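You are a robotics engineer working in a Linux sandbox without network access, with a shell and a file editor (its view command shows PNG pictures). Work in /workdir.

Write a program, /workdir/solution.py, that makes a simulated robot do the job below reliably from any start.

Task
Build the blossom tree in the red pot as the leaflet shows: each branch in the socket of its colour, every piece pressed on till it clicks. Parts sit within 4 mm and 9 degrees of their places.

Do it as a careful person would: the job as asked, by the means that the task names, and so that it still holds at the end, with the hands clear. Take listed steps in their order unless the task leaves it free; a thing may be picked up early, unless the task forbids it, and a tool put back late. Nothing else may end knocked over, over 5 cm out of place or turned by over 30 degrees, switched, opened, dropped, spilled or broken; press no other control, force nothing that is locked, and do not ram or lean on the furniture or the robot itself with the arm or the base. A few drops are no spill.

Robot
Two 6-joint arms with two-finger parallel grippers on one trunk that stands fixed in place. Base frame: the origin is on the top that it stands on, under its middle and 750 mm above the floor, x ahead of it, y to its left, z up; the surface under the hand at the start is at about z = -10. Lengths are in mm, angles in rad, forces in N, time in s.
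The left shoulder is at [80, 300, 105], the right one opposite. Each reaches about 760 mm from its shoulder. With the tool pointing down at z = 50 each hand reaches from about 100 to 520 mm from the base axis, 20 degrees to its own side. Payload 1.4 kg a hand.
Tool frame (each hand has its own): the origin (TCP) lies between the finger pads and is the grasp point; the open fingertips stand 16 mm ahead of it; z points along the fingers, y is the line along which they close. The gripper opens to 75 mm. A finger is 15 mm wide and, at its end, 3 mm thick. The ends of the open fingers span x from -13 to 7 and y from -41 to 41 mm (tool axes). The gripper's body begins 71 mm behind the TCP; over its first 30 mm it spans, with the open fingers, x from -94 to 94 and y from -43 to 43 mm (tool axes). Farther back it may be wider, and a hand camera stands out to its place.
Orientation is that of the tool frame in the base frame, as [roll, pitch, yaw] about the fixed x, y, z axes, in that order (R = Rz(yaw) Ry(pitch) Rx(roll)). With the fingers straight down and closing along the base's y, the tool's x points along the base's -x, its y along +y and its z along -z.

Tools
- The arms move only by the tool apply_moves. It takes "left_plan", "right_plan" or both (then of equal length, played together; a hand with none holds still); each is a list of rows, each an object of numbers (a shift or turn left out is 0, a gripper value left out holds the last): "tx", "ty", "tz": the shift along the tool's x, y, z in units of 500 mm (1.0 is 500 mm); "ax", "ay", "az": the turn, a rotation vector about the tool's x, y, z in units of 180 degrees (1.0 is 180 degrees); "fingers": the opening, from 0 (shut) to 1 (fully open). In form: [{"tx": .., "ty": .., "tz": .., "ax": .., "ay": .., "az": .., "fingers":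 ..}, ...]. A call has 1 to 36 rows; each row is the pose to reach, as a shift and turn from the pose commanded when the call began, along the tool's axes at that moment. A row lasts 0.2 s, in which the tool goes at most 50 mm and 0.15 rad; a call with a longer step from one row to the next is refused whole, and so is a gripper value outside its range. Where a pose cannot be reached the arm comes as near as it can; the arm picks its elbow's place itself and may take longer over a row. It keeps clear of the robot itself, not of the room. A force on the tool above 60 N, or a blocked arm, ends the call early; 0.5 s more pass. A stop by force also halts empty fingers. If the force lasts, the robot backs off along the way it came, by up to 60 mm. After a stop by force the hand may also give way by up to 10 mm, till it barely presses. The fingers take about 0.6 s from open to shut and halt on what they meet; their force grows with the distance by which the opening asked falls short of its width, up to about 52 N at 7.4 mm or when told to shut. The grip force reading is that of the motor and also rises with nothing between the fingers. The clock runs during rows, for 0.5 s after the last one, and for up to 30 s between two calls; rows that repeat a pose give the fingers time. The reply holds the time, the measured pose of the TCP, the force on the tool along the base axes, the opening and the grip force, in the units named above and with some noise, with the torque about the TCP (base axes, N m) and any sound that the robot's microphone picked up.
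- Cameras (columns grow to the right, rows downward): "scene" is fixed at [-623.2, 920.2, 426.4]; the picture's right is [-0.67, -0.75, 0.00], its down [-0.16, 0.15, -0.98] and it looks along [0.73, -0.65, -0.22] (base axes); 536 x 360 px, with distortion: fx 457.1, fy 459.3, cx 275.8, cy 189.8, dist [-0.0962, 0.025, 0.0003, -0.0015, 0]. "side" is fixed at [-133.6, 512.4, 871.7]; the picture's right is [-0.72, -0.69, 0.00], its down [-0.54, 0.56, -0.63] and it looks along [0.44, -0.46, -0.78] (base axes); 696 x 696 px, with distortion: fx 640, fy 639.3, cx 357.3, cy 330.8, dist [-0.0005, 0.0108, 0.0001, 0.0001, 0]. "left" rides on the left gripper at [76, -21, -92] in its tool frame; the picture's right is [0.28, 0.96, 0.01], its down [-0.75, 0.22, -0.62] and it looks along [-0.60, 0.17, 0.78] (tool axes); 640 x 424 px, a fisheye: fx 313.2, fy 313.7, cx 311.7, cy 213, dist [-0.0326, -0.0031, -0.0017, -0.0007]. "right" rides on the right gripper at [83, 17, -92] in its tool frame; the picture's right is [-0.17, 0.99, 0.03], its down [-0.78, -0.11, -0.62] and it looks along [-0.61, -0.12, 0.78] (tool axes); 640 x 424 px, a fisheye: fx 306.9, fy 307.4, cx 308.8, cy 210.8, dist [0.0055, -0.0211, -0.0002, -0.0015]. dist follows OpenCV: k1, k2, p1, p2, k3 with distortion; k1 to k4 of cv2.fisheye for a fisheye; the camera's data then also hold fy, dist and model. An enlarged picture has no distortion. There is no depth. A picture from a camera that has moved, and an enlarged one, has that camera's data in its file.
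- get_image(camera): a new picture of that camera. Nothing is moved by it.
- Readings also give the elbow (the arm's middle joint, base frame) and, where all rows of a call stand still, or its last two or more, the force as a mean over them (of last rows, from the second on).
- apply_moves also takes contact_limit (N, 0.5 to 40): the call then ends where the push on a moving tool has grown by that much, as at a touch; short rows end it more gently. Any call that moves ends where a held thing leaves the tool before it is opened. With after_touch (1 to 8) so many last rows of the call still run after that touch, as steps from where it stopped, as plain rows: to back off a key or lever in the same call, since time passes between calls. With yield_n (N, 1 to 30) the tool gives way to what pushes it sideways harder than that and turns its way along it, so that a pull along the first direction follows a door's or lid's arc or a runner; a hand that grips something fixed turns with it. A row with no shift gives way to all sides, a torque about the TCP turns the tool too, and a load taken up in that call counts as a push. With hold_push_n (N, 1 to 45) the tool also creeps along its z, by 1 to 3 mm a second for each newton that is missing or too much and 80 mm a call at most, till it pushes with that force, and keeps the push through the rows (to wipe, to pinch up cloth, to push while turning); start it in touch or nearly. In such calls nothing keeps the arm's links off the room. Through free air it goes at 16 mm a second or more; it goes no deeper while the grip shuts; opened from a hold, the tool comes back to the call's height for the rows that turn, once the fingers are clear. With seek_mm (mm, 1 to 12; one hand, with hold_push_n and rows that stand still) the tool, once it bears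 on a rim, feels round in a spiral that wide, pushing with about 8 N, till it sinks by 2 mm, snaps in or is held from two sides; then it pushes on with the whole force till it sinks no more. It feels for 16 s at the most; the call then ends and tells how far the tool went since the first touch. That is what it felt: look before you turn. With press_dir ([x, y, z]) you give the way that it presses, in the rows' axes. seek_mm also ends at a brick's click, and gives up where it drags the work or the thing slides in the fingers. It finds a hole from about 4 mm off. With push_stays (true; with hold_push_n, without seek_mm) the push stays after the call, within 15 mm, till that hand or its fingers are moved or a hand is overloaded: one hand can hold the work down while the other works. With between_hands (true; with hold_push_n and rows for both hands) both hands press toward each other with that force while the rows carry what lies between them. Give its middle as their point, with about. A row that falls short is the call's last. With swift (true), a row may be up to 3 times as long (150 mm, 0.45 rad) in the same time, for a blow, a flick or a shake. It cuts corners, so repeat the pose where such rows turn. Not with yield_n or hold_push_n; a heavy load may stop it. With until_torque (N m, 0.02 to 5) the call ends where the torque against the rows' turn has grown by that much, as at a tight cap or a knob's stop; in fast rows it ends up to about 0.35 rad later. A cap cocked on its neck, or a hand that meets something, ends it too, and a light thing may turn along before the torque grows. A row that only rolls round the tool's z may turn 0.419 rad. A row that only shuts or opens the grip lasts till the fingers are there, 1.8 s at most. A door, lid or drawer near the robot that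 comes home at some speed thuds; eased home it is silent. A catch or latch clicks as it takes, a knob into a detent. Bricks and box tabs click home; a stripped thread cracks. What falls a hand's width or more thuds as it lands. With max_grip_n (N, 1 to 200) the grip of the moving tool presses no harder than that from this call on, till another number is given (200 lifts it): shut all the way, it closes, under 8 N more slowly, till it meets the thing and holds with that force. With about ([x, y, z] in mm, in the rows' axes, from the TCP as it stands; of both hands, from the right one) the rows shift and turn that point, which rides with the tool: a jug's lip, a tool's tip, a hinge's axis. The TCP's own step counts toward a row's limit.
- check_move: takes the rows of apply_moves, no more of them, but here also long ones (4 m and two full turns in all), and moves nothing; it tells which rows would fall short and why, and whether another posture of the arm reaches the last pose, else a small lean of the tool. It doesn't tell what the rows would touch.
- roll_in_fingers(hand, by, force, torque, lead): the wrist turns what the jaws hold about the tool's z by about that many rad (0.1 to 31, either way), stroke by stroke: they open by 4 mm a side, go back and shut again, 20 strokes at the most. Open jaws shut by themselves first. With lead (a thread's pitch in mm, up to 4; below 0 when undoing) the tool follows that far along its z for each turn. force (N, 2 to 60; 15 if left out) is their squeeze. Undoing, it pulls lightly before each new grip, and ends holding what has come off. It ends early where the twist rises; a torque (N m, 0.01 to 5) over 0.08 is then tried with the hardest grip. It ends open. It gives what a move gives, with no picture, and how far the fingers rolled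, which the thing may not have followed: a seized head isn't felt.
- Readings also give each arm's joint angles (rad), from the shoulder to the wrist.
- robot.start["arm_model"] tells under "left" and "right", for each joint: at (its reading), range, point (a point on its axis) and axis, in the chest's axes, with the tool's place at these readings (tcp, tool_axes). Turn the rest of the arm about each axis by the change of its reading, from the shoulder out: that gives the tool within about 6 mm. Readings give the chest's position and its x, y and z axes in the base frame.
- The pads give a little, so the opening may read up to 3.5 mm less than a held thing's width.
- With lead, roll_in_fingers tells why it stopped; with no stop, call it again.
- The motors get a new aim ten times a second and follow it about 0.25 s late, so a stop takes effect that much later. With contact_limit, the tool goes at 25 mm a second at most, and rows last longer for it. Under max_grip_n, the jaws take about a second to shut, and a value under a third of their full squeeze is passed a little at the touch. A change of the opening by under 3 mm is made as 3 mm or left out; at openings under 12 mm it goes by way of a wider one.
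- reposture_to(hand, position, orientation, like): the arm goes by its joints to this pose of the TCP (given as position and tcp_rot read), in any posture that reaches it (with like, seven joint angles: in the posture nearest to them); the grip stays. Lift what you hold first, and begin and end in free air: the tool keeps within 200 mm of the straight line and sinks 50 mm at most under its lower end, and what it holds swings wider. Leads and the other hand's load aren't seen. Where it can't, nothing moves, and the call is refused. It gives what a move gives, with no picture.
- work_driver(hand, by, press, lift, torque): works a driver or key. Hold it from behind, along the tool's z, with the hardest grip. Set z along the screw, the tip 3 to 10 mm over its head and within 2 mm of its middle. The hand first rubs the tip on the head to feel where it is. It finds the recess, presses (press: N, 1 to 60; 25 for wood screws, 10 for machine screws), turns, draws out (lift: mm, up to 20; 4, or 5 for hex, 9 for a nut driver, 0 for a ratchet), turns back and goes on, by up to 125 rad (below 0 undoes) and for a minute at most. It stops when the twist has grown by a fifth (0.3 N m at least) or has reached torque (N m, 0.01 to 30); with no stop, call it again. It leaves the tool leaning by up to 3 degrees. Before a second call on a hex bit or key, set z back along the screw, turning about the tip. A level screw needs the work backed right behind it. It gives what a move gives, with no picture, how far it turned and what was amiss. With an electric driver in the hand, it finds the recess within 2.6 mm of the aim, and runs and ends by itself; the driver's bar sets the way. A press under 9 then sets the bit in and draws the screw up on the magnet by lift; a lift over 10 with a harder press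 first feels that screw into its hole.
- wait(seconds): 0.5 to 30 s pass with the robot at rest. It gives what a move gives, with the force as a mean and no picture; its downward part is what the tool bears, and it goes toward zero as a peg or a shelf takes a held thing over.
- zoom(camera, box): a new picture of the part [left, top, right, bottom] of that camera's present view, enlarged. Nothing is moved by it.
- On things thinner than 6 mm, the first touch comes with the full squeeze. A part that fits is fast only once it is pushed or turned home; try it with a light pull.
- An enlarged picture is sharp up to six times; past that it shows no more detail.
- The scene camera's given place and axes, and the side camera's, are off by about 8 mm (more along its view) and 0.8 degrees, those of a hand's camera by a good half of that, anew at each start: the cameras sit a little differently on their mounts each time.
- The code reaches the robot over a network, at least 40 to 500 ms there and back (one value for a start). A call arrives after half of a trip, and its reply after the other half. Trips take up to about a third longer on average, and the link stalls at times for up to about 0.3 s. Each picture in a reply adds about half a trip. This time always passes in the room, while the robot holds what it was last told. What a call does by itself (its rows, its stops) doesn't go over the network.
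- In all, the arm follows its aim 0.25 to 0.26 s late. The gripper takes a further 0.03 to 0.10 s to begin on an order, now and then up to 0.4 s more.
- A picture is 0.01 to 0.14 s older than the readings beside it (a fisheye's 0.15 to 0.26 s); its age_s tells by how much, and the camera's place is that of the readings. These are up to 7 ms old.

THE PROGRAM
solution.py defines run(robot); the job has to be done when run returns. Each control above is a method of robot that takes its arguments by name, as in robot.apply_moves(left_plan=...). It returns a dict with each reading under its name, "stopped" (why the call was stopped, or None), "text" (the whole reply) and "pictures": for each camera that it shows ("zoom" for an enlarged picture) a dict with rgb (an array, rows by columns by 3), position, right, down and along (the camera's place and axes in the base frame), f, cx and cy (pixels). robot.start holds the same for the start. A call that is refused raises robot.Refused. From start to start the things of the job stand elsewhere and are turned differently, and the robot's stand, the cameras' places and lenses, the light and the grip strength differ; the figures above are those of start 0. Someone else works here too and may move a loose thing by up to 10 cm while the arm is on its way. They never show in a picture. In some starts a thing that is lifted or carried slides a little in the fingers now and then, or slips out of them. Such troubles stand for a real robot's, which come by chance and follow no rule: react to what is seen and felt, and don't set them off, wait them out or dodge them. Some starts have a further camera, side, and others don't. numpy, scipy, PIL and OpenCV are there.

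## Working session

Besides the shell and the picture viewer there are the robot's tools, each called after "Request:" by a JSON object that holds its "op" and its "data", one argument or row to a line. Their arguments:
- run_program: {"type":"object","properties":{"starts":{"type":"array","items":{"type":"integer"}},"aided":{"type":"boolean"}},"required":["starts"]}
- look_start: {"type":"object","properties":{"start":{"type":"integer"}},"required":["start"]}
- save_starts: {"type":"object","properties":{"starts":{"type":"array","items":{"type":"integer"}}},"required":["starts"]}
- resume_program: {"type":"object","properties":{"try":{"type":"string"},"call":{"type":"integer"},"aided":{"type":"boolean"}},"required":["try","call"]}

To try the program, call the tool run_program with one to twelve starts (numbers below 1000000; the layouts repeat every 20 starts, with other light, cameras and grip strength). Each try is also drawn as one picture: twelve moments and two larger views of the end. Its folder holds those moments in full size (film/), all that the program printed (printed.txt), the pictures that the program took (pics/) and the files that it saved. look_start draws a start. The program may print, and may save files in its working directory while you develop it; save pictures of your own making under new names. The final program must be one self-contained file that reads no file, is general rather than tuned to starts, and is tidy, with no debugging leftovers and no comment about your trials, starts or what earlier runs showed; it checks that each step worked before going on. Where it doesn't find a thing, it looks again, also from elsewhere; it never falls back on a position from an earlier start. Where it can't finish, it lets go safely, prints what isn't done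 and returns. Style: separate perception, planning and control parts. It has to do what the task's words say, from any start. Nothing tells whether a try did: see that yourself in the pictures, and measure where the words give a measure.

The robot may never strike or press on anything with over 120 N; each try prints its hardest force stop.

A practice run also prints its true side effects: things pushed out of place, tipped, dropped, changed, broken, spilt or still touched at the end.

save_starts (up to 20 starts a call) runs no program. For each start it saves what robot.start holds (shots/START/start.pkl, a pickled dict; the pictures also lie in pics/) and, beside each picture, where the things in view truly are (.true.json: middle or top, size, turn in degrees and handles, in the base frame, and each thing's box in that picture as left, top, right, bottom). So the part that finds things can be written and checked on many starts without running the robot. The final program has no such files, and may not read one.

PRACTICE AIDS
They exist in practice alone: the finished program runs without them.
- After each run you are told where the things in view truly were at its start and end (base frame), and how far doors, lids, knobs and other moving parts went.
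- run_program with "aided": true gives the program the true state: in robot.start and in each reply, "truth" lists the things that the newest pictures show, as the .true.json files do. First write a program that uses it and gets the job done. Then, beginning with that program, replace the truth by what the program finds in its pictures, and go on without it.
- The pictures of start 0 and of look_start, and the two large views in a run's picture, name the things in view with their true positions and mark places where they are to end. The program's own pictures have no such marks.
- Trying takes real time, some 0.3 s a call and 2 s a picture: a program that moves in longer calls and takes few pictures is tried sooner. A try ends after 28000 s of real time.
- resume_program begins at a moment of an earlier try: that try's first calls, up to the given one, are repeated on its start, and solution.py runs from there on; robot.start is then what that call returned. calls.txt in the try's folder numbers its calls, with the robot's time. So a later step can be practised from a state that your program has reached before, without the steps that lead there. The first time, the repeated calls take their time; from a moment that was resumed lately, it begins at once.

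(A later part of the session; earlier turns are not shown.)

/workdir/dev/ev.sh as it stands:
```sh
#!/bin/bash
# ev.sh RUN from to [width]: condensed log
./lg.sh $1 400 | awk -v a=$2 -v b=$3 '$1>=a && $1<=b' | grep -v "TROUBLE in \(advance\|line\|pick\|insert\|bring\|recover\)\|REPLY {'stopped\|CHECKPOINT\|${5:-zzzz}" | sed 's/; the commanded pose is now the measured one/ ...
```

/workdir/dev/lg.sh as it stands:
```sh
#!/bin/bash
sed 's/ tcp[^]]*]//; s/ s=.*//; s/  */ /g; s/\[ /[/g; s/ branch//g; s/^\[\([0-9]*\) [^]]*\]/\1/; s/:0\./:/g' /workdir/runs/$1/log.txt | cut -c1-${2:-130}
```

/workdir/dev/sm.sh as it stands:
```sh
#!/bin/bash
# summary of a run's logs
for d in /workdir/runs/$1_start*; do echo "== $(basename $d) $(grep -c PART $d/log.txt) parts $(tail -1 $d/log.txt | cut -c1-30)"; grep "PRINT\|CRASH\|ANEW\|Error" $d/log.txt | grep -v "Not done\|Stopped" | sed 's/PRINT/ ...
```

Request:
{"op": "run_program", "data": {
  "starts": [64,65,66,67,68,69,70,71,72,73,74,75]
}}

```text
start 64: the program ran to its end; ended at 2145 s after 922 calls; force stops 0; side effects: none; picture: runs/046_start64/film.png
truly, at the start (base frame, mm): tree trunk middle [394.0, 94.0, 78.0], turned -93.0 degrees; red banded branch middle [283.0, 383.0, 37.0], turned -65.0 degrees; blue banded branch middle [363.0, 246.0, 37.0], turned 62.0 degrees; white banded branch middle [371.0, 385.0, 37.0], turned -141.0 degrees; green banded branch middle [275.0, 258.0, 37.0], turned 135.0 degrees; yellow blossom middle [261.0, -168.0, 19.0], turned -104.0 degrees; yellow blossom middle [245.0, -283.0, 19.0], turned -93.0 degrees; yellow blossom middle [295.0, -339.0, 19.0], turned -93.0 degrees; yellow blossom middle [300.0, -387.0, 19.0], turned -87.0 degrees; green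 leaf sprig middle [228.0, -396.0, 19.0], turned -103.0 degrees; yellow blossom middle [367.0, -226.0, 19.0], turned -76.0 degrees; yellow blossom middle [352.0, -282.0, 19.0], turned -93.0 degrees; green leaf sprig middle [257.0, -238.0, 19.0], turned -88.0 degrees; yellow blossom middle [302.0, -296.0, 19.0], turned -91.0 degrees; yellow blossom middle [335.0, -355.0, 19.0], turned -82.0 degrees; green leaf sprig middle [249.0, -328.0, 19.0], turned -82.0 degrees
truly, at the end (base frame, mm): tree trunk middle [257.0, 72.0, 98.0], turned -94.0 degrees; red banded branch middle [212.0, 8.0, 96.0], turned -96.0 degrees; blue banded branch middle [227.0, 140.0, 106.0], turned -94.0 degrees; white banded branch middle [301.0, 22.0, 121.0], turned -95.0 degrees; green banded branch middle [305.0, 113.0, 130.0], turned -94.0 degrees; yellow blossom middle [290.0, 133.0, 165.0], turned 0.0 degrees; yellow blossom middle [233.0, -6.0, 131.0], turned -87.0 degrees; yellow blossom middle [185.0, -34.0, 125.0], turned 18.0 degrees; yellow blossom middle [203.0, 131.0, 140.0], turned 11.0 degrees; green leaf sprig middle [189.0, 21.0, 120.0], turned 48.0 degrees; yellow blossom middle [248.0, 49.0, 165.0], turned 0.0 degrees; yellow blossom middle [332.0, -10.0, 150.0], turned -12.0 degrees; green leaf sprig middle [283.0, 3.0, 144.0], turned -10.0 degrees; yellow blossom middle [209.0, 184.0, 135.0], turned -62.0 degrees; yellow blossom middle [320.0, 39.0, 155.0], turned -10.0 degrees; green leaf sprig middle [250.0, 151.0, 129.0], turned 71.0 degrees

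start 65: the program ran to its end; ended at 2141 s after 905 calls; force stops 0; side effects: none; picture: runs/046_start65/film.png
truly, at the start (base frame, mm): tree trunk middle [344.0, 76.0, 78.0], turned -92.0 degrees; red banded branch middle [220.0, 358.0, 34.0], turned -64.0 degrees; blue banded branch middle [312.0, 224.0, 34.0], turned 63.0 degrees; white banded branch middle [316.0, 363.0, 34.0], turned -140.0 degrees; green banded branch middle [217.0, 234.0, 34.0], turned 136.0 degrees; yellow blossom middle [215.0, -177.0, 14.0], turned -107.0 degrees; yellow blossom middle [186.0, -374.0, 14.0], turned -85.0 degrees; yellow blossom middle [211.0, -311.0, 14.0], turned -88.0 degrees; yellow blossom middle [276.0, -419.0, 14.0], turned -76.0 degrees; green leaf sprig middle [295.0, -345.0, 14.0], turned -101.0 degrees; yellow blossom middle [270.0, -191.0, 14.0], turned -85.0 degrees; yellow blossom middle [243.0, -385.0, 14.0], turned -90.0 degrees; green leaf sprig middle [268.0, -300.0, 14.0], turned -98.0 degrees; yellow blossom middle [333.0, -194.0, 14.0], turned -90.0 degrees; yellow blossom middle [208.0, -417.0, 14.0], turned -81.0 degrees; green leaf sprig middle [208.0, -255.0, 14.0], turned -96.0 degrees
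truly, at the end (base frame, mm): tree trunk middle [216.0, 76.0, 100.0], turned -103.0 degrees; red banded branch middle [158.0, 15.0, 98.0], turned -104.0 degrees; blue banded branch middle [194.0, 154.0, 108.0], turned -103.0 degrees; white banded branch middle [255.0, 16.0, 124.0], turned -103.0 degrees; green banded branch middle [274.0, 113.0, 135.0], turned -103.0 degrees; yellow blossom middle [313.0, 136.0, 166.0], turned -174.0 degrees; yellow blossom middle [178.0, -4.0, 136.0], turned 114.0 degrees; yellow blossom middle [283.0, -23.0, 156.0], turned -107.0 degrees; yellow blossom middle [122.0, -26.0, 129.0], turned 66.0 degrees; green leaf sprig middle [135.0, 32.0, 123.0], turned 85.0 degrees; yellow blossom middle [167.0, 148.0, 146.0], turned 34.0 degrees; yellow blossom middle [202.0, 53.0, 172.0], turned 27.0 degrees; green leaf sprig middle [233.0, -2.0, 150.0], turned -129.0 degrees; yellow blossom middle [182.0, 204.0, 140.0], turned -42.0 degrees; yellow blossom middle [278.0, 31.0, 162.0], turned 86.0 degrees; green leaf sprig middle [290.0, 89.0, 160.0], turned -8.0 degrees

start 66: the program ran to its end; ended at 1897 s after 825 calls; force stops 0; side effects: none; picture: runs/046_start66/film.png
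truly, at the start (base frame, mm): tree trunk middle [402.0, 22.0, 86.0], turned -103.0 degrees; red banded branch middle [339.0, 324.0, 42.0], turned -75.0 degrees; blue banded branch middle [402.0, 173.0, 42.0], turned 52.0 degrees; white banded branch middle [434.0, 309.0, 41.0], turned -151.0 degrees; green banded branch middle [310.0, 202.0, 41.0], turned 125.0 degrees; yellow blossom middle [181.0, -340.0, 22.0], turned -114.0 degrees; yellow blossom middle [181.0, -390.0, 22.0], turned -84.0 degrees; yellow blossom middle [270.0, -281.0, 22.0], turned -90.0 degrees; yellow blossom middle [224.0, -437.0, 22.0], turned -110.0 degrees; green leaf sprig middle [282.0, -360.0, 22.0], turned -122.0 degrees; yellow blossom middle [210.0, -261.0, 22.0], turned -96.0 degrees; yellow blossom middle [152.0, -445.0, 22.0], turned -102.0 degrees; green leaf sprig middle [242.0, -328.0, 22.0], turned -99.0 degrees; yellow blossom middle [333.0, -233.0, 22.0], turned -123.0 degrees; yellow blossom middle [281.0, -416.0, 22.0], turned -118.0 degrees; green leaf sprig middle [262.0, -233.0, 22.0], turned -106.0 degrees
truly, at the end (base frame, mm): tree trunk middle [292.0, 52.0, 108.0], turned -108.0 degrees; red banded branch middle [228.0, -4.0, 106.0], turned -109.0 degrees; blue banded branch middle [277.0, 132.0, 116.0], turned -108.0 degrees; white banded branch middle [325.0, -12.0, 132.0], turned -109.0 degrees; green banded branch middle [353.0, 83.0, 143.0], turned -108.0 degrees; yellow blossom middle [287.0, 79.0, 192.0], turned -56.0 degrees; yellow blossom middle [246.0, -25.0, 143.0], turned 80.0 degrees; yellow blossom middle [275.0, 30.0, 180.0], turned -86.0 degrees; yellow blossom middle [270.0, 183.0, 148.0], turned -76.0 degrees; green leaf sprig middle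 [301.0, -28.0, 158.0], turned -99.0 degrees; yellow blossom middle [394.0, 102.0, 174.0], turned -46.0 degrees; yellow blossom middle [189.0, -42.0, 137.0], turned -69.0 degrees; green leaf sprig middle [207.0, 15.0, 131.0], turned 35.0 degrees; yellow blossom middle [349.0, 1.0, 170.0], turned -98.0 degrees; yellow blossom middle [249.0, 129.0, 154.0], turned -46.0 degrees; green leaf sprig middle [366.0, 58.0, 168.0], turned -122.0 degrees

start 67: the program ran to its end; ended at 2459 s after 966 calls; force stops 0; side effects: none; picture: runs/046_start67/film.png
truly, at the start (base frame, mm): tree trunk middle [417.0, 42.0, 88.0], turned -101.0 degrees; red banded branch middle [338.0, 340.0, 42.0], turned -73.0 degrees; blue banded branch middle [409.0, 192.0, 42.0], turned 54.0 degrees; white banded branch middle [436.0, 329.0, 42.0], turned -149.0 degrees; green banded branch middle [315.0, 218.0, 42.0], turned 127.0 degrees; yellow blossom middle [235.0, -190.0, 22.0], turned -100.0 degrees; yellow blossom middle [213.0, -370.0, 22.0], turned -113.0 degrees; yellow blossom middle [271.0, -266.0, 22.0], turned -108.0 degrees; yellow blossom middle [347.0, -266.0, 22.0], turned -88.0 degrees; green leaf sprig middle [285.0, -215.0, 22.0], turned -93.0 degrees; yellow blossom middle [219.0, -265.0, 22.0], turned -96.0 degrees; yellow blossom middle [345.0, -326.0, 22.0], turned -93.0 degrees; green leaf sprig middle [258.0, -443.0, 22.0], turned -104.0 degrees; yellow blossom middle [341.0, -215.0, 22.0], turned -116.0 degrees; yellow blossom middle [198.0, -315.0, 22.0], turned -92.0 degrees; green leaf sprig middle [308.0, -375.0, 22.0], turned -98.0 degrees
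truly, at the end (base frame, mm): tree trunk middle [278.0, 38.0, 110.0], turned -102.0 degrees; red banded branch middle [219.0, -26.0, 108.0], turned -103.0 degrees; blue banded branch middle [255.0, 118.0, 118.0], turned -102.0 degrees; white banded branch middle [319.0, -23.0, 135.0], turned -103.0 degrees; green banded branch middle [337.0, 76.0, 145.0], turned -102.0 degrees; yellow blossom middle [242.0, 168.0, 150.0], turned 5.0 degrees; yellow blossom middle [376.0, 100.0, 177.0], turned -82.0 degrees; yellow blossom middle [347.0, -63.0, 167.0], turned -126.0 degrees; yellow blossom middle [342.0, -8.0, 173.0], turned -19.0 degrees; green leaf sprig middle [296.0, -42.0, 161.0], turned -19.0 degrees; yellow blossom middle [323.0, 101.0, 184.0], turned -144.0 degrees; yellow blossom middle [183.0, -68.0, 140.0], turned -94.0 degrees; green leaf sprig middle [282.0, 126.0, 144.0], turned -85.0 degrees; yellow blossom middle [240.0, -44.0, 146.0], turned -94.0 degrees; yellow blossom middle [271.0, 65.0, 196.0], turned 40.0 degrees; green leaf sprig middle [196.0, -8.0, 134.0], turned -95.0 degrees

start 68: the program ran to its end; ended at 1726 s after 781 calls; force stops 0; side effects: none; picture: runs/046_start68/film.png
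truly, at the start (base frame, mm): tree trunk middle [378.0, 207.0, 76.0], turned -78.0 degrees; red banded branch middle [196.0, 457.0, 35.0], turned -50.0 degrees; blue banded branch middle [309.0, 346.0, 35.0], turned 77.0 degrees; white banded branch middle [280.0, 482.0, 35.0], turned -126.0 degrees; green banded branch middle [221.0, 334.0, 35.0], turned 150.0 degrees; yellow blossom middle [341.0, -196.0, 17.0], turned -81.0 degrees; yellow blossom middle [347.0, -256.0, 17.0], turned -75.0 degrees; yellow blossom middle [374.0, -135.0, 17.0], turned -78.0 degrees; yellow blossom middle [406.0, -301.0, 17.0], turned -64.0 degrees; green leaf sprig middle [447.0, -180.0, 17.0], turned -88.0 degrees; yellow blossom middle [396.0, -191.0, 17.0], turned -88.0 degrees; yellow blossom middle [361.0, -304.0, 17.0], turned -74.0 degrees; green leaf sprig middle [333.0, -148.0, 17.0], turned -84.0 degrees; yellow blossom middle [425.0, -64.0, 17.0], turned -78.0 degrees; yellow blossom middle [448.0, -242.0, 17.0], turned -85.0 degrees; green leaf sprig middle [310.0, -104.0, 17.0], turned -85.0 degrees
truly, at the end (base frame, mm): tree trunk middle [266.0, 157.0, 95.0], turned -91.0 degrees; red banded branch middle [225.0, 91.0, 94.0], turned -93.0 degrees; blue banded branch middle [232.0, 223.0, 103.0], turned -92.0 degrees; white banded branch middle [313.0, 110.0, 118.0], turned -92.0 degrees; green banded branch middle [311.0, 201.0, 127.0], turned -91.0 degrees; yellow blossom middle [209.0, 213.0, 137.0], turned 0.0 degrees; yellow blossom middle [200.0, 48.0, 122.0], turned -12.0 degrees; yellow blossom middle [341.0, 229.0, 156.0], turned -31.0 degrees; yellow blossom middle [330.0, 128.0, 152.0], turned -10.0 degrees; green leaf sprig middle [296.0, 90.0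, 141.0], turned -7.0 degrees; yellow blossom middle [258.0, 134.0, 162.0], turned 6.0 degrees; yellow blossom middle [247.0, 78.0, 128.0], turned -11.0 degrees; green leaf sprig middle [201.0, 103.0, 117.0], turned -9.0 degrees; yellow blossom middle [295.0, 220.0, 162.0], turned -104.0 degrees; yellow blossom middle [255.0, 179.0, 173.0], turned 6.0 degrees; green leaf sprig middle [255.0, 235.0, 126.0], turned -61.0 degrees

start 69: the program ran to its end; ended at 2254 s after 967 calls; force stops 0; side effects: none; picture: runs/046_start69/film.png
truly, at the start (base frame, mm): tree trunk middle [396.0, 165.0, 74.0], turned -86.0 degrees; red banded branch middle [246.0, 436.0, 32.0], turned -58.0 degrees; blue banded branch middle [346.0, 311.0, 32.0], turned 69.0 degrees; white banded branch middle [335.0, 450.0, 32.0], turned -134.0 degrees; green banded branch middle [255.0, 311.0, 32.0], turned 142.0 degrees; yellow blossom middle [299.0, -111.0, 14.0], turned -75.0 degrees; yellow blossom middle [408.0, -168.0, 14.0], turned -77.0 degrees; yellow blossom middle [353.0, -175.0, 14.0], turned -77.0 degrees; yellow blossom middle [380.0, -317.0, 14.0], turned -94.0 degrees; green leaf sprig middle [310.0, -224.0, 14.0], turned -76.0 degrees; yellow blossom middle [361.0, -226.0, 14.0], turned -102.0 degrees; yellow blossom middle [301.0, -345.0, 14.0], turned -84.0 degrees; green leaf sprig middle [313.0, -154.0, 14.0], turned -67.0 degrees; yellow blossom middle [337.0, -284.0, 14.0], turned -93.0 degrees; yellow blossom middle [403.0, -279.0, 14.0], turned -87.0 degrees; green leaf sprig middle [294.0, -289.0, 14.0], turned -95.0 degrees
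truly, at the end (base frame, mm): tree trunk middle [289.0, 123.0, 94.0], turned -89.0 degrees; red banded branch middle [248.0, 53.0, 92.0], turned -91.0 degrees; blue banded branch middle [251.0, 189.0, 102.0], turned -89.0 degrees; white banded branch middle [338.0, 76.0, 117.0], turned -90.0 degrees; green banded branch middle [334.0, 169.0, 127.0], turned -89.0 degrees; yellow blossom middle [316.0, 188.0, 162.0], turned -29.0 degrees; yellow blossom middle [276.0, 145.0, 174.0], turned 8.0 degrees; yellow blossom middle [228.0, 178.0, 137.0], turned -58.0 degrees; green leaf sprig middle [274.0, 202.0, 126.0], turned -1.0 degrees; yellow blossom middle [229.0, 232.0, 132.0], turned -58.0 degrees; yellow blossom middle [271.0, 41.0, 128.0], turned -4.0 degrees; green leaf sprig middle [321.0, 55.0, 141.0], turned -113.0 degrees; yellow blossom middle [224.0, 8.0, 122.0], turned -8.0 degrees; yellow blossom middle [355.0, 95.0, 153.0], turned -6.0 degrees; green leaf sprig middle [224.0, 65.0, 116.0], turned -8.0 degrees; yellow blossom middle [364.0, 198.0, 157.0], turned -100.0 degrees

start 70: the program ran to its end; ended at 2447 s after 1108 calls; force stops 0; side effects: none; picture: runs/046_start70/film.png
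truly, at the start (base frame, mm): tree trunk middle [413.0, 132.0, 84.0], turned -91.0 degrees; red banded branch middle [288.0, 414.0, 39.0], turned -63.0 degrees; blue banded branch middle [381.0, 279.0, 39.0], turned 64.0 degrees; white banded branch middle [384.0, 419.0, 39.0], turned -139.0 degrees; green banded branch middle [285.0, 289.0, 39.0], turned 137.0 degrees; yellow blossom middle [280.0, -143.0, 19.0], turned -82.0 degrees; yellow blossom middle [256.0, -305.0, 19.0], turned -96.0 degrees; yellow blossom middle [344.0, -195.0, 19.0], turned -90.0 degrees; yellow blossom middle [335.0, -378.0, 19.0], turned -92.0 degrees; green leaf sprig middle [388.0, -243.0, 19.0], turned -77.0 degrees; yellow blossom middle [283.0, -190.0, 19.0], turned -92.0 degrees; yellow blossom middle [253.0, -367.0, 19.0], turned -76.0 degrees; green leaf sprig middle [318.0, -251.0, 19.0], turned -79.0 degrees; yellow blossom middle [401.0, -135.0, 19.0], turned -82.0 degrees; yellow blossom middle [272.0, -258.0, 19.0], turned -92.0 degrees; green leaf sprig middle [395.0, -302.0, 19.0], turned -94.0 degrees
truly, at the end (base frame, mm): tree trunk middle [297.0, 106.0, 105.0], turned -82.0 degrees; red banded branch middle [263.0, 28.0, 104.0], turned -84.0 degrees; blue banded branch middle [248.0, 172.0, 114.0], turned -82.0 degrees; white banded branch middle [355.0, 64.0, 130.0], turned -83.0 degrees; green banded branch middle [338.0, 161.0, 140.0], turned -82.0 degrees; yellow blossom middle [292.0, 79.0, 178.0], turned -60.0 degrees; yellow blossom middle [302.0, -343.0, 18.0], turned -86.0 degrees; yellow blossom middle [219.0, 214.0, 145.0], turned -20.0 degrees; yellow blossom middle [371.0, 86.0, 168.0], turned 2.0 degrees; green leaf sprig middle [271.0,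 189.0, 139.0], turned -10.0 degrees; yellow blossom middle [366.0, 196.0, 172.0], turned -18.0 degrees; yellow blossom middle [289.0, 17.0, 141.0], turned 72.0 degrees; green leaf sprig middle [236.0, 37.0, 129.0], turned 0.0 degrees; yellow blossom middle [317.0, 179.0, 178.0], turned -124.0 degrees; yellow blossom middle [244.0, -23.0, 135.0], turned 0.0 degrees; green leaf sprig middle [361.0, 144.0, 166.0], turned 15.0 degrees

start 71: the program ran to its end; ended at 2985 s after 1334 calls; force stops 0; side effects: none; picture: runs/046_start71/film.png
truly, at the start (base frame, mm): tree trunk middle [364.0, 218.0, 81.0], turned -76.0 degrees; red banded branch middle [167.0, 456.0, 37.0], turned -47.0 degrees; blue banded branch middle [292.0, 351.0, 37.0], turned 80.0 degrees; white banded branch middle [258.0, 486.0, 37.0], turned -123.0 degrees; green banded branch middle [198.0, 335.0, 37.0], turned 153.0 degrees; yellow blossom middle [312.0, -63.0, 17.0], turned -80.0 degrees; yellow blossom middle [403.0, -170.0, 17.0], turned -82.0 degrees; yellow blossom middle [372.0, -111.0, 17.0], turned -70.0 degrees; yellow blossom middle [408.0, -291.0, 17.0], turned -79.0 degrees; green leaf sprig middle [333.0, -188.0, 17.0], turned -76.0 degrees; yellow blossom middle [337.0, -237.0, 17.0], turned -82.0 degrees; yellow blossom middle [348.0, -307.0, 17.0], turned -95.0 degrees; green leaf sprig middle [330.0, -136.0, 17.0], turned -89.0 degrees; yellow blossom middle [451.0, -149.0, 17.0], turned -68.0 degrees; yellow blossom middle [427.0, -51.0, 17.0], turned -56.0 degrees; green leaf sprig middle [443.0, -210.0, 17.0], turned -74.0 degrees
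truly, at the end (base frame, mm): tree trunk middle [255.0, 164.0, 103.0], turned -96.0 degrees; red banded branch middle [204.0, 97.0, 101.0], turned -98.0 degrees; blue banded branch middle [224.0, 239.0, 111.0], turned -97.0 degrees; white banded branch middle [300.0, 109.0, 127.0], turned -98.0 degrees; green banded branch middle [308.0, 207.0, 137.0], turned -96.0 degrees; yellow blossom middle [207.0, 287.0, 142.0], turned -50.0 degrees; yellow blossom middle [344.0, 234.0, 168.0], turned -33.0 degrees; yellow blossom middle [406.0, -137.0, 16.0], turned -105.0 degrees; yellow blossom middle [321.0, 126.0, 164.0], turned -14.0 degrees; green leaf sprig middle [180.0, 112.0, 126.0], turned 58.0 degrees; yellow blossom middle [173.0, 53.0, 132.0], turned 16.0 degrees; yellow blossom middle [226.0, 81.0, 138.0], turned -15.0 degrees; green leaf sprig middle [280.0, 89.0, 152.0], turned -14.0 degrees; yellow blossom middle [244.0, 140.0, 174.0], turned -3.0 degrees; yellow blossom middle [292.0, 229.0, 175.0], turned -110.0 degrees; green leaf sprig middle [326.0, 185.0, 162.0], turned -35.0 degrees

start 72: the program ran to its end; ended at 1682 s after 756 calls; force stops 0; side effects: none; picture: runs/046_start72/film.png
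truly, at the start (base frame, mm): tree trunk middle [385.0, 192.0, 74.0], turned -81.0 degrees; red banded branch middle [211.0, 447.0, 31.0], turned -53.0 degrees; blue banded branch middle [324.0, 332.0, 31.0], turned 74.0 degrees; white banded branch middle [302.0, 469.0, 31.0], turned -129.0 degrees; green banded branch middle [231.0, 324.0, 30.0], turned 147.0 degrees; yellow blossom middle [433.0, -140.0, 11.0], turned -94.0 degrees; yellow blossom middle [389.0, -192.0, 11.0], turned -84.0 degrees; yellow blossom middle [321.0, -203.0, 11.0], turned -76.0 degrees; yellow blossom middle [419.0, -75.0, 11.0], turned -93.0 degrees; green leaf sprig middle [382.0, -236.0, 11.0], turned -86.0 degrees; yellow blossom middle [310.0, -155.0, 11.0], turned -81.0 degrees; yellow blossom middle [325.0, -317.0, 11.0], turned -84.0 degrees; green leaf sprig middle [319.0, -266.0, 11.0], turned -68.0 degrees; yellow blossom middle [375.0, -143.0, 11.0], turned -82.0 degrees; yellow blossom middle [433.0, -260.0, 11.0], turned -88.0 degrees; green leaf sprig middle [401.0, -301.0, 11.0], turned -76.0 degrees
truly, at the end (base frame, mm): tree trunk middle [262.0, 140.0, 95.0], turned -93.0 degrees; red banded branch middle [216.0, 72.0, 93.0], turned -95.0 degrees; blue banded branch middle [228.0, 212.0, 103.0], turned -93.0 degrees; white banded branch middle [309.0, 89.0, 118.0], turned -94.0 degrees; green banded branch middle [311.0, 185.0, 128.0], turned -93.0 degrees; yellow blossom middle [251.0, 165.0, 176.0], turned 34.0 degrees; yellow blossom middle [328.0, 107.0, 155.0], turned -84.0 degrees; yellow blossom middle [188.0, 28.0, 123.0], turned -13.0 degrees; yellow blossom middle [295.0, 206.0, 165.0], turned 0.0 degrees; green leaf sprig middle [330.0, 164.0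, 153.0], turned -30.0 degrees; yellow blossom middle [203.0, 202.0, 139.0], turned 14.0 degrees; yellow blossom middle [238.0, 58.0, 129.0], turned -11.0 degrees; green leaf sprig middle [191.0, 85.0, 117.0], turned -14.0 degrees; yellow blossom middle [345.0, 213.0, 159.0], turned -73.0 degrees; yellow blossom middle [341.0, 56.0, 149.0], turned -10.0 degrees; green leaf sprig middle [290.0, 68.0, 143.0], turned -87.0 degrees

start 73: the program ran to its end; ended at 2184 s after 945 calls; force stops 0; side effects: none; picture: runs/046_start73/film.png
truly, at the start (base frame, mm): tree trunk middle [383.0, 175.0, 73.0], turned -85.0 degrees; red banded branch middle [234.0, 447.0, 32.0], turned -57.0 degrees; blue banded branch middle [332.0, 322.0, 32.0], turned 70.0 degrees; white banded branch middle [321.0, 461.0, 32.0], turned -133.0 degrees; green banded branch middle [244.0, 322.0, 32.0], turned 143.0 degrees; yellow blossom middle [286.0, -121.0, 14.0], turned -89.0 degrees; yellow blossom middle [294.0, -218.0, 14.0], turned -82.0 degrees; yellow blossom middle [397.0, -163.0, 14.0], turned -89.0 degrees; yellow blossom middle [360.0, -311.0, 14.0], turned -98.0 degrees; green leaf sprig middle [350.0, -267.0, 14.0], turned -82.0 degrees; yellow blossom middle [283.0, -167.0, 14.0], turned -85.0 degrees; yellow blossom middle [337.0, -179.0, 14.0], turned -80.0 degrees; green leaf sprig middle [398.0, -275.0, 14.0], turned -85.0 degrees; yellow blossom middle [347.0, -221.0, 14.0], turned -83.0 degrees; yellow blossom middle [328.0, -101.0, 14.0], turned -73.0 degrees; green leaf sprig middle [397.0, -224.0, 14.0], turned -73.0 degrees
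truly, at the end (base frame, mm): tree trunk middle [279.0, 102.0, 93.0], turned -85.0 degrees; red banded branch middle [246.0, 32.0, 91.0], turned -86.0 degrees; blue banded branch middle [237.0, 164.0, 100.0], turned -84.0 degrees; white banded branch middle [331.0, 61.0, 115.0], turned -86.0 degrees; green banded branch middle [319.0, 151.0, 125.0], turned -84.0 degrees; yellow blossom middle [301.0, 168.0, 159.0], turned -19.0 degrees; yellow blossom middle [226.0, -14.0, 120.0], turned -2.0 degrees; yellow blossom middle [274.0, 78.0, 159.0], turned 13.0 degrees; yellow blossom middle [216.0, 151.0, 135.0], turned 24.0 degrees; green leaf sprig middle [259.0, 178.0, 124.0], turned -113.0 degrees; yellow blossom middle [212.0, 203.0, 129.0], turned -52.0 degrees; yellow blossom middle [366.0, 34.0, 144.0], turned 0.0 degrees; green leaf sprig middle [316.0, 39.0, 139.0], turned -1.0 degrees; yellow blossom middle [346.0, 80.0, 150.0], turned -75.0 degrees; yellow blossom middle [346.0, 182.0, 153.0], turned -98.0 degrees; green leaf sprig middle [340.0, 134.0, 148.0], turned -23.0 degrees

start 74: the program ran to its end; ended at 2005 s after 845 calls; force stops 0; side effects: none; picture: runs/046_start74/film.png
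truly, at the start (base frame, mm): tree trunk middle [397.0, 119.0, 78.0], turned -93.0 degrees; red banded branch middle [282.0, 406.0, 35.0], turned -65.0 degrees; blue banded branch middle [368.0, 269.0, 35.0], turned 62.0 degrees; white banded branch middle [376.0, 408.0, 35.0], turned -141.0 degrees; green banded branch middle [275.0, 281.0, 35.0], turned 135.0 degrees; yellow blossom middle [311.0, -262.0, 16.0], turned -77.0 degrees; yellow blossom middle [228.0, -323.0, 16.0], turned -79.0 degrees; yellow blossom middle [305.0, -215.0, 16.0], turned -95.0 degrees; yellow blossom middle [295.0, -387.0, 16.0], turned -103.0 degrees; green leaf sprig middle [256.0, -214.0, 16.0], turned -90.0 degrees; yellow blossom middle [366.0, -268.0, 16.0], turned -96.0 degrees; yellow blossom middle [245.0, -380.0, 16.0], turned -101.0 degrees; green leaf sprig middle [364.0, -196.0, 16.0], turned -90.0 degrees; yellow blossom middle [355.0, -149.0, 16.0], turned -79.0 degrees; yellow blossom middle [251.0, -273.0, 16.0], turned -98.0 degrees; green leaf sprig middle [339.0, -339.0, 16.0], turned -88.0 degrees
truly, at the end (base frame, mm): tree trunk middle [260.0, 97.0, 99.0], turned -95.0 degrees; red banded branch middle [212.0, 30.0, 97.0], turned -97.0 degrees; blue banded branch middle [229.0, 169.0, 107.0], turned -95.0 degrees; white banded branch middle [306.0, 43.0, 123.0], turned -96.0 degrees; green banded branch middle [311.0, 140.0, 133.0], turned -95.0 degrees; yellow blossom middle [337.0, 9.0, 154.0], turned -88.0 degrees; yellow blossom middle [234.0, 15.0, 134.0], turned 61.0 degrees; yellow blossom middle [295.0, 161.0, 170.0], turned -135.0 degrees; yellow blossom middle [211.0, 216.0, 138.0], turned -63.0 degrees; green leaf sprig middle [188.0,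 44.0, 122.0], turned -13.0 degrees; yellow blossom middle [250.0, 72.0, 169.0], turned 2.0 degrees; yellow blossom middle [182.0, -14.0, 128.0], turned -88.0 degrees; green leaf sprig middle [329.0, 119.0, 158.0], turned -31.0 degrees; yellow blossom middle [250.0, 121.0, 181.0], turned 2.0 degrees; yellow blossom middle [203.0, 160.0, 144.0], turned -92.0 degrees; green leaf sprig middle [254.0, 180.0, 132.0], turned 28.0 degrees

start 75: the program ran to its end; ended at 2155 s after 861 calls; force stops 0; side effects: none; picture: runs/046_start75/film.png
truly, at the start (base frame, mm): tree trunk middle [379.0, 181.0, 81.0], turned -82.0 degrees; red banded branch middle [211.0, 441.0, 39.0], turned -54.0 degrees; blue banded branch middle [320.0, 323.0, 39.0], turned 73.0 degrees; white banded branch middle [300.0, 461.0, 39.0], turned -130.0 degrees; green banded branch middle [229.0, 317.0, 38.0], turned 146.0 degrees; yellow blossom middle [419.0, -145.0, 20.0], turned -84.0 degrees; yellow blossom middle [410.0, -100.0, 20.0], turned -90.0 degrees; yellow blossom middle [420.0, -195.0, 20.0], turned -79.0 degrees; yellow blossom middle [367.0, -152.0, 20.0], turned -78.0 degrees; green leaf sprig middle [316.0, -318.0, 20.0], turned -97.0 degrees; yellow blossom middle [299.0, -156.0, 20.0], turned -84.0 degrees; yellow blossom middle [348.0, -205.0, 20.0], turned -66.0 degrees; green leaf sprig middle [374.0, -306.0, 20.0], turned -66.0 degrees; yellow blossom middle [301.0, -230.0, 20.0], turned -86.0 degrees; yellow blossom middle [431.0, -258.0, 20.0], turned -86.0 degrees; green leaf sprig middle [324.0, -272.0, 20.0], turned -78.0 degrees
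truly, at the end (base frame, mm): tree trunk middle [251.0, 165.0, 101.0], turned -85.0 degrees; red banded branch middle [217.0, 93.0, 99.0], turned -86.0 degrees; blue banded branch middle [208.0, 229.0, 109.0], turned -85.0 degrees; white banded branch middle [304.0, 122.0, 124.0], turned -86.0 degrees; green banded branch middle [293.0, 215.0, 134.0], turned -84.0 degrees; yellow blossom middle [320.0, 248.0, 164.0], turned -19.0 degrees; yellow blossom middle [273.0, 233.0, 170.0], turned -126.0 degrees; yellow blossom middle [237.0, 187.0, 181.0], turned -64.0 degrees; yellow blossom middle [341.0, 95.0, 154.0], turned -34.0 degrees; green leaf sprig middle [191.0, 102.0, 123.0], turned -77.0 degrees; yellow blossom middle [183.0, 271.0, 139.0], turned -8.0 degrees; yellow blossom middle [320.0, 143.0, 160.0], turned -4.0 degrees; green leaf sprig middle [314.0, 199.0, 158.0], turned -41.0 degrees; yellow blossom middle [240.0, 82.0, 135.0], turned -2.0 degrees; yellow blossom middle [245.0, 140.0, 170.0], turned 13.0 degrees; green leaf sprig middle [289.0, 100.0, 148.0], turned -4.0 degrees
```

```bash
cd /workdir/dev; cp -r ../src src_046; ./sm.sh 046 120 14 | sed 's/blossom/bl/g'; grep -h "Stopped" ../runs/046_*/log.txt | cut -c1-150
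```

```text
== 046_start64 19 parts [922 2145s 2596] end
== 046_start65 19 parts [905 2140s 2664] end
== 046_start66 19 parts [825 1897s 2261] end
121 ANEW aim [-0.57 -0.15  0.17  1.18 -0.17  0.8 ] at [-0.29  0.14 -0.08  1.17  0.22 -1.09]
122  blue: stopped in row 7 (left hand): the held thing left the tool; the commanded pose is now the measured one
== 046_start67 19 parts [966 2458s 2827] end
== 046_start68 19 parts [781 1726s 2096] end
== 046_start69 19 parts [967 2254s 2582] end
229  green: the green does not go on
== 046_start70 19 parts [1108 2447s 2494] end
206 ANEW aim [-0.68  0.17 -0.03  1.46  0.51 -1.46] at [-0.66  0.15 -0.01  1.44  0.56 -1.45]
208 ANEW aim [-0.66  0.15 -0.01  1.43  0.57 -1.45] at [-0.64  0.14 -0.01  1.41  0.62 -1.43]
209  green: the arm fell short
325  bl on the red (tip): the bl is not where it was
434  sprig on the blue (right): the sprig or its seat is not where it should be
761  bl on the trunk (left): the bl is not where it was
820  bl on the trunk (left): the bl is not where it was
876  bl on the trunk (left): no bl can be gripped
933  bl on the trunk (left): no bl can be gripped
993  bl on the trunk (left): the bl is not where it was
1049  bl on the trunk (left): no bl can be gripped
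1106  bl on the trunk (left): no bl can be gripped
== 046_start71 19 parts [1334 2985s 3237] end
817  bl on the green (tip): the bl is not where it was
840  bl on the green (tip): the bl is not where it was
1008  bl on the trunk (left): no bl can be gripped
1063  bl on the trunk (left): no bl can be gripped
1117  bl on the trunk (left): no bl can be gripped
1171  bl on the trunk (left): no bl can be gripped
1225  bl on the trunk (left): no bl can be gripped
1279  bl on the trunk (left): no bl can be gripped
1333  bl on the trunk (left): no bl can be gripped
== 046_start72 19 parts [756 1682s 2162] end
== 046_start73 19 parts [945 2184s 2625] end
596  bl on the white (left): the bl on the white (left) does not sit right
622 ANEW aim [ 0.93  0.63 -0.64  1.23  0.08  0.13] at [ 0.92  0.56 -0.69  1.15  0.1   0.13]
624 ANEW aim [ 0.92  0.55 -0.69  1.15  0.1   0.13] at [ 0.92  0.46 -0.67  1.04  0.11  0.13]
626  bl on the white (left): the arm fell short
== 046_start74 19 parts [845 2004s 2400] end
== 046_start75 19 parts [861 2155s 2401] end
617  sprig on the green (right): the sprig is not where it was
633  sprig on the green (right): there is too little room to grip the sprig
[1106 2439s 2491] PRINT Stopped: the blossom on the trunk (left) could not be fitted.
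[1333 2980s 3234] PRINT Stopped: the blossom on the trunk (left) could not be fitted.
```

```bash
cd /workdir/dev; F="line\|path\|see [0-9]\|watch\|push\|press\|feel\|grip \|DONE\|turn_seat\|TROUBLE"; ./ev.sh 046_start70 318 345 110 "$F"; echo; ./ev.sh 046_start70 755 880 110 "$F"; echo; ./ev.sh 046_start71 810 900 110 "$F"; ./ev.sh 046_start71 1000 1070 110 "$F"
```

```text
322 PART 7 bl red (tip)
322 best_flower right 0.37 [263. -312. 18.]
325 locate 325 right loc bl:00
325 locate 325 right loc bl:00
325 see False [262. -312. 6. 0. 0. 0.] lean 0
325 PRINT bl red (tip): the bl is not where it was

758 PART 18 bl trunk (left)
758 best_flower right 0.32 [269. -100. 17.]
761 locate 761 right loc bl:00
761 locate 761 right loc bl:00
761 see False [268. -100. 5. 0. 0. 0.] lean 0
761 PRINT bl trunk (left): the bl is not where it was
817 find_flowers 1/1
817 best_flower right 0.32 [269. -100. 17.]
820 locate 820 right loc bl:00
820 locate 820 right loc bl:00
820 see False [268. -100. 5. 0. 0. 0.] lean 0
820 PRINT bl trunk (left): the bl is not where it was
876 find_flowers 0/1
876 best_flower None 0 None
876 PRINT bl trunk (left): no bl can be gripped

811 REPLY {'heard': 'snap'}
815 PART 16 bl green (tip)
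815 best_flower left 0.37 [371. -114. 16.]
817 locate 817 left loc bl:00
817 locate 817 left loc bl:00
817 see False [370. -114. 5. 0. 0. 0.] lean 0
817 PRINT bl green (tip): the bl is not where it was
833 find_flowers 3/3
833 best_flower left 0.36 [395. -142. 16.]
837 locate 837 left loc bl:80
837 see True [446. -152. 3. -0. 0. 1.] lean 0
840 locate 840 left loc bl:40
840 locate 840 left loc bl:41
840 see False [446. -152. 3. -0. 0. 1.] lean 0
840 PRINT bl green (tip): the bl is not where it was
896 find_flowers 2/3
896 best_flower left 0.35 [401. -178. 16.]
898 locate 898 left loc bl:73
898 locate 898 left loc bl:73
898 see True [398. -176. 4. -0. 0. 62.] lean 0
1004 REPLY {'heard': 'snap'}
1008 PART 18 bl trunk (left)
1008 best_flower None 0 None
1008 PRINT bl trunk (left): no bl can be gripped
1063 find_flowers 0/1
1063 best_flower None 0 None
1063 PRINT bl trunk (left): no bl can be gripped
```

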